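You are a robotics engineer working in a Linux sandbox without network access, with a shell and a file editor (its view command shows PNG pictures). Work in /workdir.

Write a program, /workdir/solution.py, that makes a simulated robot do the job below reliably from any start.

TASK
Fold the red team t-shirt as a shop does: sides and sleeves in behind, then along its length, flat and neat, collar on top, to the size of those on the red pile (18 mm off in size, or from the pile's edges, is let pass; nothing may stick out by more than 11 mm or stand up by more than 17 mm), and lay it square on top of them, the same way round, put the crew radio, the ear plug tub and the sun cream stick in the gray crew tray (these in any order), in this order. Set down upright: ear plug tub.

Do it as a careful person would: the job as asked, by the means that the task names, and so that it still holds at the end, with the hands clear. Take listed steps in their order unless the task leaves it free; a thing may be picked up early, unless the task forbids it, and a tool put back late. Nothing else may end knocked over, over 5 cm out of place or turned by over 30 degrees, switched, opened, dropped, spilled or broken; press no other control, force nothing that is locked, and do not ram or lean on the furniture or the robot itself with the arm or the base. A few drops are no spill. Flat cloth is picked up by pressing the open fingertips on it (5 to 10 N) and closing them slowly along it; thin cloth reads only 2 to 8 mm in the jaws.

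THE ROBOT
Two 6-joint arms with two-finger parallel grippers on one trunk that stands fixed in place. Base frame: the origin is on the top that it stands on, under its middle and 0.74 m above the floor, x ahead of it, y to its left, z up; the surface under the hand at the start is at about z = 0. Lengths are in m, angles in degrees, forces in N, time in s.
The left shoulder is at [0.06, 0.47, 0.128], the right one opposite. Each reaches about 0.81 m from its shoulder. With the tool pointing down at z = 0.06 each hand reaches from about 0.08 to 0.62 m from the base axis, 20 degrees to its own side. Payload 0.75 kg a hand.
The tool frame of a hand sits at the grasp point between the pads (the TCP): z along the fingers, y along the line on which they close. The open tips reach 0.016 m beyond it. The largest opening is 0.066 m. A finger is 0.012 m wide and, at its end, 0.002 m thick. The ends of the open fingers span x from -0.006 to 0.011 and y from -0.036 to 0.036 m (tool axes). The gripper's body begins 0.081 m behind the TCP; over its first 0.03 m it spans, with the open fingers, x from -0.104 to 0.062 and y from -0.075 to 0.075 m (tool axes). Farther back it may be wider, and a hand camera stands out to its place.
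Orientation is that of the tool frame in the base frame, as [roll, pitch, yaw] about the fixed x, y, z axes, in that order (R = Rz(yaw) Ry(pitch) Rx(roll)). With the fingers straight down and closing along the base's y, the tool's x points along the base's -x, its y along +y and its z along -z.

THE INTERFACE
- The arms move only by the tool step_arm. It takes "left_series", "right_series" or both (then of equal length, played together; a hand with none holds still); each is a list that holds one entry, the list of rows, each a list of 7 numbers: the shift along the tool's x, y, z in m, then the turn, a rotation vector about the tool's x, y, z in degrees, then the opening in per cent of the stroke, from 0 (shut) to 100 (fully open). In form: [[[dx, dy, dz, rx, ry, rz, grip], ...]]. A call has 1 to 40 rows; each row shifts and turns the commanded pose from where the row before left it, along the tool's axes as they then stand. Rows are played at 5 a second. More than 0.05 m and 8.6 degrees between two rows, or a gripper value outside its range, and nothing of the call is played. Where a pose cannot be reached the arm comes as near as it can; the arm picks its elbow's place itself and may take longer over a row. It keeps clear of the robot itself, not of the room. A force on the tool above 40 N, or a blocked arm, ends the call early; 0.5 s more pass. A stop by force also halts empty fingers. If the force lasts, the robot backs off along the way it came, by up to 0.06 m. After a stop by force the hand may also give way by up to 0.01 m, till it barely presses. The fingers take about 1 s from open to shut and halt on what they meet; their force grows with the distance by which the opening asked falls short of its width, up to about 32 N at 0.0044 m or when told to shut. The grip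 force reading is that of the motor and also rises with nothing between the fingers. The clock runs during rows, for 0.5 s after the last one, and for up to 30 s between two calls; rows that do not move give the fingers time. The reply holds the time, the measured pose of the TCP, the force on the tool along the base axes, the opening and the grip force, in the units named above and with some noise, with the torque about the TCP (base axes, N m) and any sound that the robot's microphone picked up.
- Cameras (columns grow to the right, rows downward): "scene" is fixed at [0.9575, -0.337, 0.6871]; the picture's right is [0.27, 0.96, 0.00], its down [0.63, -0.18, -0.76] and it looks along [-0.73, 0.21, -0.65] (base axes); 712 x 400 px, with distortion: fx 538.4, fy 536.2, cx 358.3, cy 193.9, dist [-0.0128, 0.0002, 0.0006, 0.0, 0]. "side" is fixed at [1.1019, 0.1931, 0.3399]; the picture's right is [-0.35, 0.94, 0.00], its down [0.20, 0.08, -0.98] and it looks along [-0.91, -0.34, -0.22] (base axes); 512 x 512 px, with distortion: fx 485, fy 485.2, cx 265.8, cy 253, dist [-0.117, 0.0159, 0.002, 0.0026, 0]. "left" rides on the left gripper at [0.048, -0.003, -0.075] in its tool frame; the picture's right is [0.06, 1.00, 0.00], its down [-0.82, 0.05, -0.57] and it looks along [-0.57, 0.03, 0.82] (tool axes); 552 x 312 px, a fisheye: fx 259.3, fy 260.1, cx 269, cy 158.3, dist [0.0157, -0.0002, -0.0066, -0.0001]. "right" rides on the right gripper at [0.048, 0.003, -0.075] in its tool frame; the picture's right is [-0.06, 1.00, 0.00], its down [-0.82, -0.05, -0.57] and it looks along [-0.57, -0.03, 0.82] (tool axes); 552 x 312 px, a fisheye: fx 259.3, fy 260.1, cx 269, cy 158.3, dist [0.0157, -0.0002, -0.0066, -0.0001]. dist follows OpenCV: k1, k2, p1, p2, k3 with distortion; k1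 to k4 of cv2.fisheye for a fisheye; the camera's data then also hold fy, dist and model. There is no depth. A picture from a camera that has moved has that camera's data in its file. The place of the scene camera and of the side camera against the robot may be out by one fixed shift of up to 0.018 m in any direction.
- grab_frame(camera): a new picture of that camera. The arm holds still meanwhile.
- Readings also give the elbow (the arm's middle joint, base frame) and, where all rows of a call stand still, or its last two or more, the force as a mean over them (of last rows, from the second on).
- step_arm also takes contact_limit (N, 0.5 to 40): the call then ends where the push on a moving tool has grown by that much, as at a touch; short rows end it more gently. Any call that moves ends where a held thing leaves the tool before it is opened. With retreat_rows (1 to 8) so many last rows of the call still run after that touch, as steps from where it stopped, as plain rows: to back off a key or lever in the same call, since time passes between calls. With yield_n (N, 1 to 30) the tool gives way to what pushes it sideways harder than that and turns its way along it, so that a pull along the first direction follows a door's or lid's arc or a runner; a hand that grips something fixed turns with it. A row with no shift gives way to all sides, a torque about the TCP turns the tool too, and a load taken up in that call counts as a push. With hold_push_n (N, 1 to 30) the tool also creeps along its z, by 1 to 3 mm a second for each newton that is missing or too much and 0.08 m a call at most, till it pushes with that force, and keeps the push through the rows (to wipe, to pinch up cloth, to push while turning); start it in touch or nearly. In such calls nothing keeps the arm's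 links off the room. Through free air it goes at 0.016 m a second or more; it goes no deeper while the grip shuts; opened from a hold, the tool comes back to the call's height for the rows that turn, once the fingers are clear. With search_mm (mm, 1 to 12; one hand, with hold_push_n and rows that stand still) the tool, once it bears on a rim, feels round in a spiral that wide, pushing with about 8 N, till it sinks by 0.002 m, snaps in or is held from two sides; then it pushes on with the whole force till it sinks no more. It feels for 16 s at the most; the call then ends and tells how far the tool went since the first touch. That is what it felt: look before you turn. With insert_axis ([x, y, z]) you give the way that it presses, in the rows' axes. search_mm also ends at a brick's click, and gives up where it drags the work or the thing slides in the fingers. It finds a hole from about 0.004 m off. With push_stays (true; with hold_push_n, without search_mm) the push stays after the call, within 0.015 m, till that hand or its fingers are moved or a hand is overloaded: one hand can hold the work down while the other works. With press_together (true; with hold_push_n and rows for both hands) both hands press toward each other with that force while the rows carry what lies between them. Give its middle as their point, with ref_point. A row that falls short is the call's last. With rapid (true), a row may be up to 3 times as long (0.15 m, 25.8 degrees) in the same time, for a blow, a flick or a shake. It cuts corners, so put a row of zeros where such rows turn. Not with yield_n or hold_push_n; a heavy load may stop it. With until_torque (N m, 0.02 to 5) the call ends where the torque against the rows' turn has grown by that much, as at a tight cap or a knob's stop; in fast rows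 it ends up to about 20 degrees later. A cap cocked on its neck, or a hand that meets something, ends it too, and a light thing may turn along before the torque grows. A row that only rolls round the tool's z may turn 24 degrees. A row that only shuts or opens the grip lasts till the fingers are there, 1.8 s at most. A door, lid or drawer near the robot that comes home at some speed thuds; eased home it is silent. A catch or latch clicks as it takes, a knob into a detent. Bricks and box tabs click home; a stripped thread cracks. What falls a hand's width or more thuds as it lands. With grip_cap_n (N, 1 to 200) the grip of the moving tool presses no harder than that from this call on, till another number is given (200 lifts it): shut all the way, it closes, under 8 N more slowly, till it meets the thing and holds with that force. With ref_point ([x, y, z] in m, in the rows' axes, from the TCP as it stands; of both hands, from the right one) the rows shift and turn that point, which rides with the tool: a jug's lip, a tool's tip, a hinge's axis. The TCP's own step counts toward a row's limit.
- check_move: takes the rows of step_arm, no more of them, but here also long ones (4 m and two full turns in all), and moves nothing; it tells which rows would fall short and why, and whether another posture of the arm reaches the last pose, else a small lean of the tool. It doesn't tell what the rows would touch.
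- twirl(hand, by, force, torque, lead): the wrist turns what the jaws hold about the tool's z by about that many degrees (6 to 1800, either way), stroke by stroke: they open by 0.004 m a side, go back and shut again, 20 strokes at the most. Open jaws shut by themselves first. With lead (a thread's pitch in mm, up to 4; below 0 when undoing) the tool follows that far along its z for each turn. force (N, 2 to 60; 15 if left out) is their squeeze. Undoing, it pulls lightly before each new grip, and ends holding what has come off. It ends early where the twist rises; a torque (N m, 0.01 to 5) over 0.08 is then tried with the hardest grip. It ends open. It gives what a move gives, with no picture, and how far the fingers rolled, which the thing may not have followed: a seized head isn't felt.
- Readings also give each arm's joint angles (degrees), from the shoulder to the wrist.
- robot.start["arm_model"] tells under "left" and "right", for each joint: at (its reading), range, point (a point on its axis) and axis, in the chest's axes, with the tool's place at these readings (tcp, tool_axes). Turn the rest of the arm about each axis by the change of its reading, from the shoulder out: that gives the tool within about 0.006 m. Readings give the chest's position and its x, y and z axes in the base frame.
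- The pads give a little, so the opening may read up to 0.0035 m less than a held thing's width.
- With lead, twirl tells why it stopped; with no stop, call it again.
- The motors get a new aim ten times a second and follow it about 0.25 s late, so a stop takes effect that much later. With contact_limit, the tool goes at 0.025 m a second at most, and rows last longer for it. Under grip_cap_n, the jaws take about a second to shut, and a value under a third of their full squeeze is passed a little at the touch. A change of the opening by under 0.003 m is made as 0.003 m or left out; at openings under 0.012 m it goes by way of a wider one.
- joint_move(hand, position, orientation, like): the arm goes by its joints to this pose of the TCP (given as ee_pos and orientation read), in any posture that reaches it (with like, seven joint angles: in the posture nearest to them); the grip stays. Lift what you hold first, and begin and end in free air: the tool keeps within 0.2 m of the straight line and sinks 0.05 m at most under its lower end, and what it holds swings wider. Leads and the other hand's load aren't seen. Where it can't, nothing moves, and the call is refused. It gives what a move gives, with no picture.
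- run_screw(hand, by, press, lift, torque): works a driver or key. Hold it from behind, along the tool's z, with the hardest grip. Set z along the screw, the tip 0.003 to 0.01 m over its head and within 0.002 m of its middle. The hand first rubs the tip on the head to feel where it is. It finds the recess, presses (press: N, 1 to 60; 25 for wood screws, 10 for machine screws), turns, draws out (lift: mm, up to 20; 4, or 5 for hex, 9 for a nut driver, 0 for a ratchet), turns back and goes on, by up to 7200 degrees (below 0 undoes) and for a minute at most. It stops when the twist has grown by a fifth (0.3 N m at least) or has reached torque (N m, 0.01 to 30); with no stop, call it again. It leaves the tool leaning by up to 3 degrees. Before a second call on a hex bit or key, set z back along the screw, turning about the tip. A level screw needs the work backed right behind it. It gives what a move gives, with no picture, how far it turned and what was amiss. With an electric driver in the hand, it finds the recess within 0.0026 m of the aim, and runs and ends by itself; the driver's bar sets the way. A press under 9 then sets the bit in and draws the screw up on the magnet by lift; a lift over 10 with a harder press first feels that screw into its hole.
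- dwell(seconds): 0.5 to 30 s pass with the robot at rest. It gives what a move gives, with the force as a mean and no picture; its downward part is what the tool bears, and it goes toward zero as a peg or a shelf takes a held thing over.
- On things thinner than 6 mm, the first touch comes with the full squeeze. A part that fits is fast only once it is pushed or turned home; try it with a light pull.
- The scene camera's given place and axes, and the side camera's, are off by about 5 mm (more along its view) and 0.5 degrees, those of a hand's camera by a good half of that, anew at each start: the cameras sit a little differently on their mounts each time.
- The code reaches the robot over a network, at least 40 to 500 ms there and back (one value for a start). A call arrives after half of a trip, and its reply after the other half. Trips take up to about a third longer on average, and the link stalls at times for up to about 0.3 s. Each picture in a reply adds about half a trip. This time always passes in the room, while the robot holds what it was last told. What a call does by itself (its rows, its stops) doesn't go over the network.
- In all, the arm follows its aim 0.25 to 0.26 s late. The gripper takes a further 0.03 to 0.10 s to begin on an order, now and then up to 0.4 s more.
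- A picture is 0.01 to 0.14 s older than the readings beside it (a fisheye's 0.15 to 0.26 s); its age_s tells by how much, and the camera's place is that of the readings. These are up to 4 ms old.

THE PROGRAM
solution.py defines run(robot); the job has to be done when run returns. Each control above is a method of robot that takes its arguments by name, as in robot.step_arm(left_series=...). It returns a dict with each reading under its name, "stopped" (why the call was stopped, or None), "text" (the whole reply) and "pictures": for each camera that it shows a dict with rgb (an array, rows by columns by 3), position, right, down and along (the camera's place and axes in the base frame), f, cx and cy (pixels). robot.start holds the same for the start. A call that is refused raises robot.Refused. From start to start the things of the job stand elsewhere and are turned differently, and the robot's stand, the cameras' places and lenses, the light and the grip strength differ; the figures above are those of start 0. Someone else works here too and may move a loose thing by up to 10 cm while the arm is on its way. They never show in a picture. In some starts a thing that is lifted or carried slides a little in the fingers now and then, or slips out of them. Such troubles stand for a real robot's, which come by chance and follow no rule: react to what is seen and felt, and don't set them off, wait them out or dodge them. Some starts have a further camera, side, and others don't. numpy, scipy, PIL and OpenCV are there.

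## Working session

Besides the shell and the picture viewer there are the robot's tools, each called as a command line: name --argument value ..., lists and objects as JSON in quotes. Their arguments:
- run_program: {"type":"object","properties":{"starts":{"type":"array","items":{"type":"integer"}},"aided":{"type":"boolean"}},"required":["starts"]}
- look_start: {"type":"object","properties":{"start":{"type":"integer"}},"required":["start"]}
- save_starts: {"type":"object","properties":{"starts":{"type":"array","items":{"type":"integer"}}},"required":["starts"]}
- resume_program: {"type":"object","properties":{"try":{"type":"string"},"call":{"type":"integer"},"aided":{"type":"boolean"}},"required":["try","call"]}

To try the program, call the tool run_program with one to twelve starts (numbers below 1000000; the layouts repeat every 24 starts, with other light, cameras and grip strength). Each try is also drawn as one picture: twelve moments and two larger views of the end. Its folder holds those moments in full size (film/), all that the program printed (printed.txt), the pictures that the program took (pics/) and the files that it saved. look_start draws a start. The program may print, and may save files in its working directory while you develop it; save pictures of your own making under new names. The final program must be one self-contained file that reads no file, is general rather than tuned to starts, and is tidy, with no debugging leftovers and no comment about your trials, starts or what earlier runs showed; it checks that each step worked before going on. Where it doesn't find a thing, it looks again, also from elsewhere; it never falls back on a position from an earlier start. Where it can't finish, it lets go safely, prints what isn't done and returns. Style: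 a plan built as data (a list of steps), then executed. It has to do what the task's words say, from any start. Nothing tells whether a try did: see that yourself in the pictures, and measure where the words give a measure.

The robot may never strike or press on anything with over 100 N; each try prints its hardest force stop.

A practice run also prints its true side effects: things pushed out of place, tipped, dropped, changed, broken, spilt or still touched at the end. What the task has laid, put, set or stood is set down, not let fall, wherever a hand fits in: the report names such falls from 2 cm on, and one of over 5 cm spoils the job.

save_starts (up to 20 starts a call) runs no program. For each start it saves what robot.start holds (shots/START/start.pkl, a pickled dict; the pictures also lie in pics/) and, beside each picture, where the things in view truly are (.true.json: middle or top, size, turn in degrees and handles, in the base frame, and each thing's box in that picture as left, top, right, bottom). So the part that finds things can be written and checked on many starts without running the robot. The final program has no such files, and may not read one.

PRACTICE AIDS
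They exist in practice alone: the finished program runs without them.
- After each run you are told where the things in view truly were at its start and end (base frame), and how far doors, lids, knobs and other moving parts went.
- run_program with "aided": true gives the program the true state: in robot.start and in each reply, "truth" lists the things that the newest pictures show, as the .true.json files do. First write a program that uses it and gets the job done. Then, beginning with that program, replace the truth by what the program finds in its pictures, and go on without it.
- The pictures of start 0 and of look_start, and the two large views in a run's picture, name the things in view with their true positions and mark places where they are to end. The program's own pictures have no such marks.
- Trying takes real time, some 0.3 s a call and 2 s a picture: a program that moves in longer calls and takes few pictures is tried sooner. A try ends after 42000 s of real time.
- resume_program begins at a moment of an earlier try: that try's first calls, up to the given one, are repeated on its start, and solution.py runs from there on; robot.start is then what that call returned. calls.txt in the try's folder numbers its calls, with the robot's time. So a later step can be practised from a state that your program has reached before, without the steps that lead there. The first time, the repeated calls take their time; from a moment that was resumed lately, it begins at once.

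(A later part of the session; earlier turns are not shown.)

View /workdir/view/a.png

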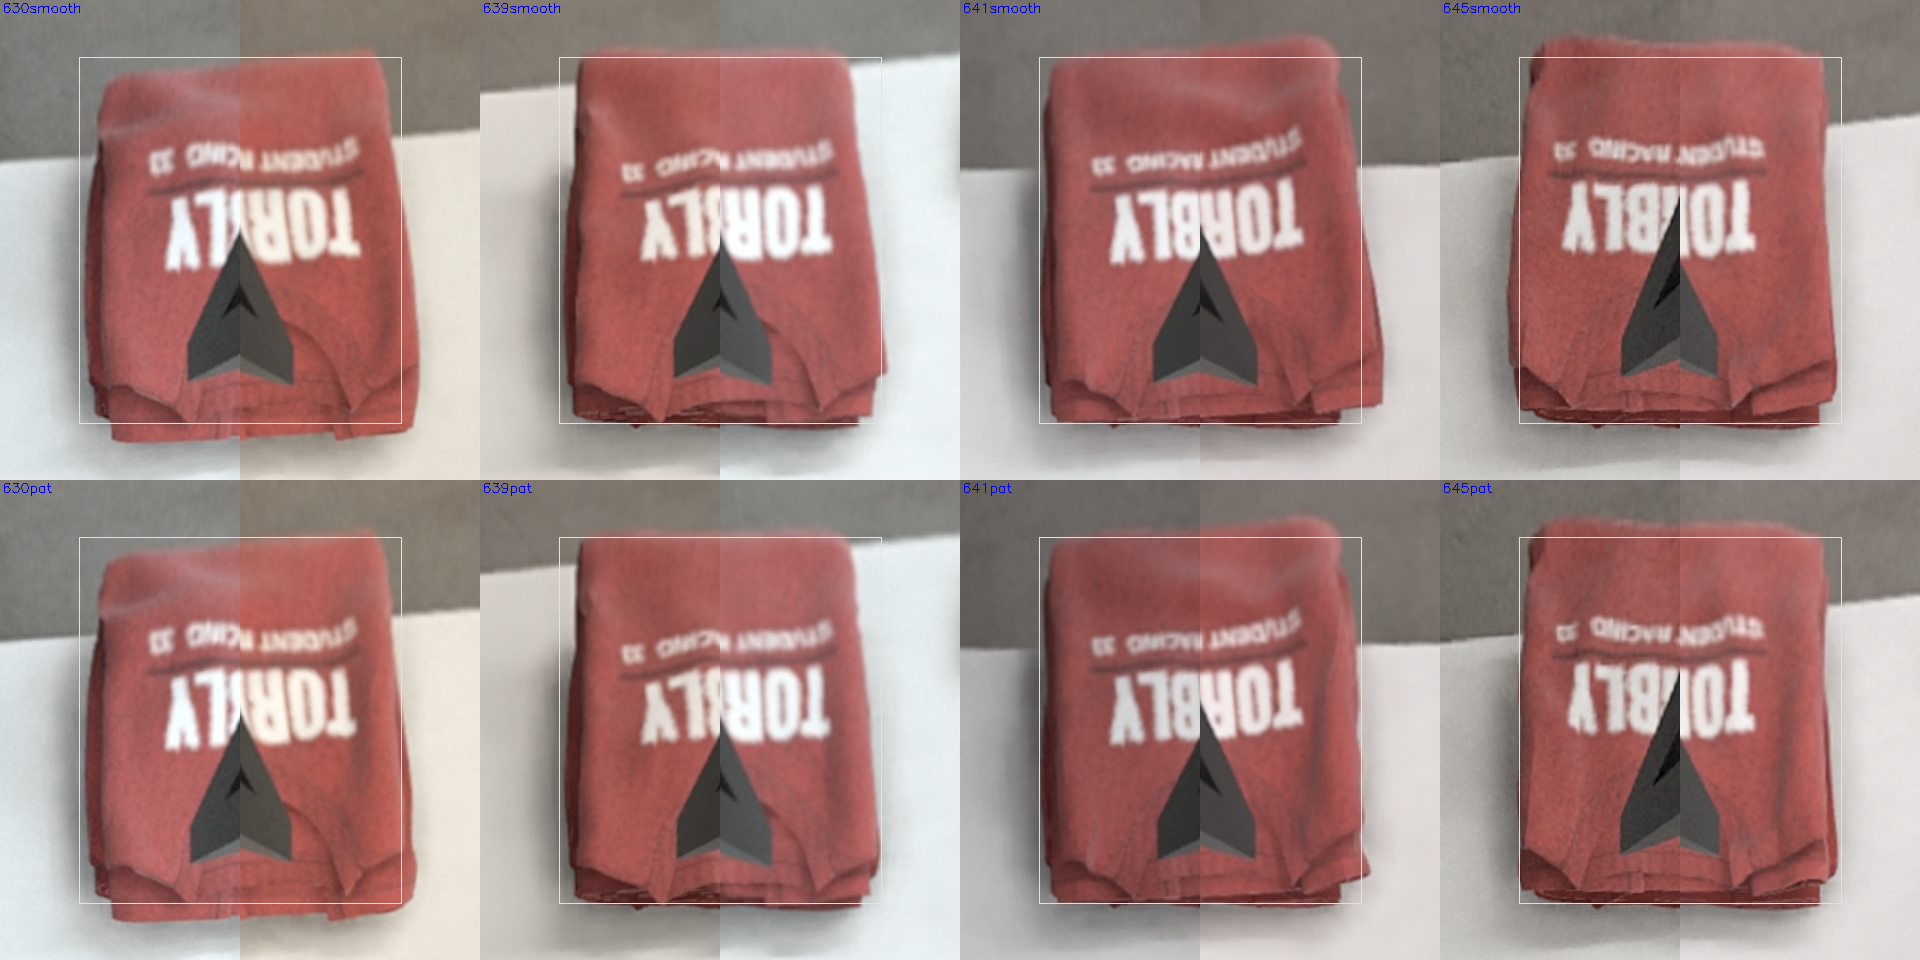

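```bash
cd /workdir; cat src/80_plan.py; cat src/50_fold.py
```

```text
< truncated lines 110-122 >
...ay-only on 400+ (final verification: use >=500)
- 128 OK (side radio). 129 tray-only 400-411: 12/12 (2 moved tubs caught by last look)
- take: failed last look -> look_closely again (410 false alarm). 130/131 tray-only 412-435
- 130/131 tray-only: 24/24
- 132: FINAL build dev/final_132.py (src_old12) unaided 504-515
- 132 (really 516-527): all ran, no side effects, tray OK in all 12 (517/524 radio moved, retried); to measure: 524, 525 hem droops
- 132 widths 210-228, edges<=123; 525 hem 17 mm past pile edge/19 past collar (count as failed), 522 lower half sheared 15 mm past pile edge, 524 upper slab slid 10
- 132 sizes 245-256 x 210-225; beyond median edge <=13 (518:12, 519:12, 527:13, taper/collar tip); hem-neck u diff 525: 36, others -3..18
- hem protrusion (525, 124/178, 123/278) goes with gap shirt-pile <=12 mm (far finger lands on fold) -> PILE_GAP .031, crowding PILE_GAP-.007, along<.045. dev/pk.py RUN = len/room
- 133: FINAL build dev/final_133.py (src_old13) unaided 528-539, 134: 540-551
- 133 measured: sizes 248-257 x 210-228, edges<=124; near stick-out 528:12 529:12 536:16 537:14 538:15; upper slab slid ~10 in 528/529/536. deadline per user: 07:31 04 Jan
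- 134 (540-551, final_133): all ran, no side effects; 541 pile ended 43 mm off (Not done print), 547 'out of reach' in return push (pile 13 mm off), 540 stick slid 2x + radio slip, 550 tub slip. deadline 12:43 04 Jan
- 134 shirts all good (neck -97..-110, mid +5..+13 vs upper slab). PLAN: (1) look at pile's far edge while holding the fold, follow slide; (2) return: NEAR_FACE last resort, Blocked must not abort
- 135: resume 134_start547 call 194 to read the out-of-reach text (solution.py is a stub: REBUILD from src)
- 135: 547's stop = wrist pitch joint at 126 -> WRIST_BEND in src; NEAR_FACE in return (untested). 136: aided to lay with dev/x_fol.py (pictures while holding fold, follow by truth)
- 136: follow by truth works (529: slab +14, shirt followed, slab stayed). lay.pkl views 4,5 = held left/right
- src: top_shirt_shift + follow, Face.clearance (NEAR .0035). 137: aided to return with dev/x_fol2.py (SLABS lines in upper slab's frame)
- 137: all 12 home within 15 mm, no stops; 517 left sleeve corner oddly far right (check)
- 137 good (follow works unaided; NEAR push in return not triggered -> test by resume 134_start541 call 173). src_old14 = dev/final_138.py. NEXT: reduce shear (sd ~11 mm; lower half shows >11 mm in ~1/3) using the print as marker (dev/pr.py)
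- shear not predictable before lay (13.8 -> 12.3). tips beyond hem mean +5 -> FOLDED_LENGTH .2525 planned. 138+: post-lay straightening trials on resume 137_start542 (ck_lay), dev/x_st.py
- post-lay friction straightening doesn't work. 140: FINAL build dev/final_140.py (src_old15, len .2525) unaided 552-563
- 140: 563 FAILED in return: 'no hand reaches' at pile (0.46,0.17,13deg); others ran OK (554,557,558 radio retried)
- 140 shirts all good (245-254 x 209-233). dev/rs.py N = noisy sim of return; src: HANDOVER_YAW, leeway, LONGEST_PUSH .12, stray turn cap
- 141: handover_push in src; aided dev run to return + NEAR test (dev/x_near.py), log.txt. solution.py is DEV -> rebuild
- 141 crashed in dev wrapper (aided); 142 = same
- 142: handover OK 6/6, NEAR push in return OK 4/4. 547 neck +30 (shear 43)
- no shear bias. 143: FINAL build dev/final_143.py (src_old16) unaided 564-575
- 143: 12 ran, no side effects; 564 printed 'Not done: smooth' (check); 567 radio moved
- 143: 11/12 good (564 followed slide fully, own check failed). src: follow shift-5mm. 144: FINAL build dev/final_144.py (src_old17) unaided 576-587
# ---------------------------------------------------------------- the plan

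@dataclass
class Job:
    """The robot and what has been seen of the things."""
    rig: Rig
    shirt: Shirt = None
    shirt_views: list = None
    pile: Frame = None
    pile_home: Frame = None
    push_lift: float = 0.0          # of the fingertips, after they have caught on the table
    push_extra: float = 0.0         # added to the next push, after one that did not move the pile
    tray: Frame = None
    places: dict = field(default_factory=dict)


Step = namedtuple("Step", "name what action arguments needs")

PLAN = [
    Step("shirt", "find the open shirt", find_open_shirt, (), None),
    Step("pile", "find the pile", note_pile, (), "shirt"),
    Step("right", "fold the right side and sleeve in behind", fold_side, (-1,), "pile"),
    Step("left", "fold the left side and sleeve in behind", fold_side, (1,), "right"),
    Step("length", "fold the shirt along its length", fold_length, (), "left"),
    Step("fetch", "bring the pile within reach of both hands", fetch_pile, (), "length"),
    Step("lay", "lay the shirt square on the pile", lay_on_pile, (), "fetch"),
    Step("smooth", "smooth the shirt flat and square on the pile", smooth_shirt, (), "lay"),
    Step("return", "push the pile back to its place", return_pile, (), "length"),
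    Step("stick", "put the sun cream stick in the tray", put_in_tray, (STICK,), "shirt"),
    Step("tub", "stand the ear plug tub in the tray", put_in_tray, (TUB,), "shirt"),
    Step("radio", "put the crew radio in the tray", put_in_tray, (RADIO,), "shirt"),
    Step("tray", "see that all three are in the tray", check_tray, (), "shirt"),
]


# ---------------------------------------------------------------- folding

FOLDED_LENGTH = 0.251
LETTERS_TO_FOLD = 0.087         # from the print's small letters
# For each side, from the shirt's axis, at the shoulder and at the hem. The outer flap's fold opens a little when lifted.
FOLD_LINE = {-1: np.array([0.094, 0.0945]), 1: np.array([0.092, 0.088])}
FOLDED_EDGE = np.array([0.096, 0.0955, 0.0975])     # where a folded side ends: at the shoulder, half way, at the hem
GRIP_ASIDE = 0.073              # of each hand from the axis, when both hold the fold across the middle
COLLAR_X = 0.07                 # as near as the hands can work beside the trunk
AXIS_Y = {-1: -0.016, 1: -0.005}                    # after each side fold, so that both hands reach the next grips
LAYING_DRAG = np.array([0.025, 0.045])              # keeps the body taut, off the flap, while that is laid
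CREEP = 0.016                   # how far a fold ends beyond the fingertips that laid it
UNROLLING = 0.33                # the share of a drag by which the other side's fold rolls open
CLOTH_IN_JAWS = 0.002
FULL_SQUEEZE, EASY_SQUEEZE = 200, 10


def in_turn(points):
    """Way points that name both hands' poses, as one way for each hand."""
    return {hand: [point[hand] for point in points] for hand in points[0]}


def closing(pose):
    """Rows that shut the fingers slowly. The hand stirs a little, so that no row waits for the fingers."""
    rows = [pose._replace(opening=opening) for opening in np.arange(pose.opening - 0.007, 0.0125, -0.007)]
    return rows + [rows[-1]._replace(opening=0, tip=rows[-1].tip + 0.0002 * (-1) ** i * UP) for i in range(4)]


def work_cloth(rig, rows, **options):
    """Play rows, and tell whether these hands then have cloth.

    One layer that escapes the jaws stops the robot; it goes on as long as they hold more.
    """
    while True:
        stop = rig.play(rows, **options)
        held = all(rig.width(hand) >= CLOTH_IN_JAWS for hand in rows)
        if stop and "left the tool" not in stop.reason:
            raise Blocked(f"the move ended early: {stop.reason}")
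        if not stop or not held:
            return held
        rows = stop.rows_left


def carry(rig, way, rapid=False, **pace):
    """Move pinched cloth with an easy grip. Under a hard one it can work into a pad and cling to it."""
    if not work_cloth(rig, rig.route(in_turn(way), **pace), grip_cap_n=EASY_SQUEEZE, rapid=rapid):
        raise Failed("the shirt has slipped out of the fingers")


def check_unmoved(job, views):
    """Look for the shirt anew if these views have it elsewhere than it was."""
    before = job.shirt
    frame, _ = match_outline(views + [job.rig.look("scene")], RED, before.own_outline(), [before.frame.yaw],
                             [placed(PILE_OUTLINE, job.pile)])
    if np.abs(before.frame.to_own(frame.at(0, 0))).max() > 0.018:
        if np.abs(find_shirt(job, replace(before, frame=frame)).outline() - before.outline()).max() > 0.018:
            raise Moved("the shirt keeps being moved")
        job.shirt = before


def pinch(job, grips, opening):
    """Press the open fingertips on the cloth and close them slowly along it, harder if that brings up nothing."""
    rig = job.rig
    check_unmoved(job, look_from(rig, {hand: Pose(grip.tip + 0.10 * UP, grip.axes, STROKE) for hand, grip in grips.items()}))
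    depth = 0.006
    for _ in range(4):
        rig.move({hand: [Pose(grip.tip + 0.022 * UP, grip.axes, opening)] for hand, grip in grips.items()}, speed=0.2, rest=1)
        rows = rig.route({hand: [Pose(grip.tip - depth * UP, grip.axes)] for hand, grip in grips.items()}, speed=0.05, rest=1)
        rows = {hand: poses + closing(poses[-1]) for hand, poses in rows.items()}
        rows = rig.route({hand: [Pose(grip.tip + 0.008 * UP)] for hand, grip in grips.items()}, speed=0.05, rest=1, start=rows)
        try:
            if work_cloth(rig, rows, grip_cap_n=FULL_SQUEEZE):
                return
        except Blocked:
            continue
        depth = min(depth + 0.0045, 0.015)
        grips = {hand: grip for hand, grip in grips.items() if rig.width(hand) < CLOTH_IN_JAWS}
    raise Failed("the cloth does not come up between the fingers")


def leave_fold(rig, outward):
    """Let go of a fold that has been laid down, away from the cloth."""
    rig.move({hand: [Pose(arm.pose.tip + away * outward + rise * UP, None, opening)
                     for away, rise, opening in ((0.004, 0, 0.019), (0.012, 0, 0.026), (0.022, 0.006, None),
                                                 (0.03, 0.03, None), (0.025, 0.12, None))]
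              for hand, arm in rig.arms.items()}, speed=0.12)
    rig.park()


def draw_near(job):
    """Slide the open shirt toward the robot under the fingertips, to leave room for the pile beyond it."""
    rig = job.rig
    for _ in range(3):
        frame = job.shirt.frame
        goal = Frame(min(frame.x, COLLAR_X), np.clip(frame.y, 0, 0.1), np.clip(frame.yaw, -2, 2))
        if np.all(np.abs(np.subtract(astuple(frame), astuple(goal))) < [0.015, 0.012, 3]):
            return
        way = [{hand: Pose(place.at(0.12, 0.12 * arm.side, z), tool_axes(place.yaw), STROKE) for hand, arm in rig.arms.items()}
               for place, z in ((frame, 0.1), (frame, 0.02), (frame, -0.003), (goal, -0.003), (goal, 0.02), (goal, 0.1))]
        rig.move(in_turn(way[:2]), speed=TRAVEL)
        rig.move(in_turn(way[2:5]), speed=0.06)
        rig.move(in_turn(way[5:]), speed=TRAVEL)
        find_shirt(job, Shirt(goal))
    raise Failed("the shirt does not slide")


def fold_side(job, side):
    """Lift the fold line at shoulder and hem till side and sleeve hang, then lay the line outward over them."""
    if not job.shirt.edges:
        draw_near(job)
    rig, shirt, frame = job.rig, job.shirt, job.shirt.frame
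    shoulder_u, hem_u = 0.055, SHIRT_LENGTH - 0.039
    drag = max(side * (AXIS_Y[side] - frame.y) - CREEP, *LAYING_DRAG)
    line = FOLD_LINE[side]
    if shirt.edges:
        line = line + np.clip((FOLDED_EDGE - shirt.edges[-side])[::2], -0.008, 0.008) - UNROLLING * (drag - 0.04)
    flap = [SLEEVE_HALF_WIDTH, BODY_HALF_WIDTH] - line
    height, travel = flap + [0.012, 0.035], flap + [0.022, 0.06]
    hands = HANDS[::-side]      # at the shoulder, at the hem
    spots = [frame.at(u, side * v, CLOTH_Z) for u, v in zip((shoulder_u, hem_u), line)]
    leans = [rig.arms[hand].lean_to_reach(spot, frame.yaw) for hand, spot in zip(hands, spots)]

    def taut(inward, z, slack, roll):
        """Both hands, with the fold line stretched between them."""
        v = side * (line - inward)
        run = np.sqrt((hem_u - shoulder_u + 0.003 - 0.6 * slack) ** 2 - (v[1] - v[0]) ** 2 - (z[1] - z[0]) ** 2)
        tilt, yaw = np.degrees(np.arctan2([z[0] - z[1], v[1] - v[0]], run)) + [0, frame.yaw]
        return {hands[0]: Pose(frame.at(hem_u + slack - run, v[0], z[0]), tool_axes(yaw, leans[0] - tilt)),
                hands[1]: Pose(frame.at(hem_u + slack, v[1], z[1]), tool_axes(yaw, leans[1] - tilt / 2, -side * roll))}

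    pinch(job, {hand: Pose(spot, tool_axes(frame.yaw, lean)) for hand, spot, lean in zip(hands, spots, leans)}, 0.04)
    up = [taut((travel - LAYING_DRAG) * share ** 1.6, 0.011 + (height - 0.011) * share, 0.005 * share, 30 * share)
          for share in (0.2, 0.45, 0.72, 1)]
    down = [taut(travel * (1 - out) - LAYING_DRAG, height + (0.013 - height) * sunk, 0.005 * (1 - out), 30 * min(1, 2.4 - 2 * out))
            for out, sunk in ((0.12, 0.14), (0.4, 0.62), (0.6, 0.76), (0.8, 0.88), (1, 1))]
    carry(rig, up, speed=0.17, rest=1)
    carry(rig, down + [taut(-drag, np.full(2, 0.013), 0, 12)], speed=0.15)
    leave_fold(rig, heading(frame.yaw + side * 90))
    find_shirt(job, replace(shirt, frame=frame.shifted(0, side * (drag + CREEP)), edges={**shirt.edges, side: FOLDED_EDGE}))


# The stroke that gathers the lower half under the upper one: the fold's way along the shirt, and its height.
GATHERING_STROKE = [(-0.025, 0.04), (-0.07, 0.09), (-0.135, 0.118), (-0.235, 0.125), (-0.14, 0.118), (-0.065, 0.08),
                    (-0.028, 0.035), (-0.017, 0.02)]


def across(rig, frame, along, z, spread=0.0):
    """Both hands on a line across the shirt, each near its side and closing along the shirt."""
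    return {hand: Pose(frame.at(along, arm.side * (GRIP_ASIDE + spread), z), tool_axes(frame.yaw - 90 * arm.side, 33))
            for hand, arm in rig.arms.items()}


def set_by_print(job, line, level, distance, leeway):
    """A line across the shirt, with each hand's place on it moved within leeway to this distance beyond the letters.

    The cloth stretches and shears within its outline, so the print tells better where its weave runs.
    """
    left, right = np.clip(letters_offset(job.shirt_views, line.shifted(-distance), level, [GRIP_ASIDE, -GRIP_ASIDE]), *leeway)
    return replace(line.shifted((left + right) / 2), yaw=line.yaw + np.degrees((right - left) / (2 * GRIP_ASIDE)))


def fold_length(job):
    """Lift the shirt across its middle, draw the lower half in behind the upper one and lay the fold down again."""
    rig, shirt, frame = job.rig, job.shirt, job.shirt.frame
    line = set_by_print(job, frame.shifted(FOLDED_LENGTH), 0.012, LETTERS_TO_FOLD, (-0.006, 0.006))
    pinch(job, across(rig, line, 0, CLOTH_Z), 0.05)
    carry(rig, [across(rig, replace(line, yaw=frame.yaw), along, z, 0.002) for along, z in GATHERING_STROKE], speed=0.17)
    leave_fold(rig, heading(frame.yaw))
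    edges = {side: shirt.edge(side, np.linspace(SHOULDER_U, FOLDED_LENGTH, 3)) + 0.002 for side in shirt.edges}
    find_shirt(job, Shirt(frame.shifted(0.01), FOLDED_LENGTH - 0.01, edges))
```

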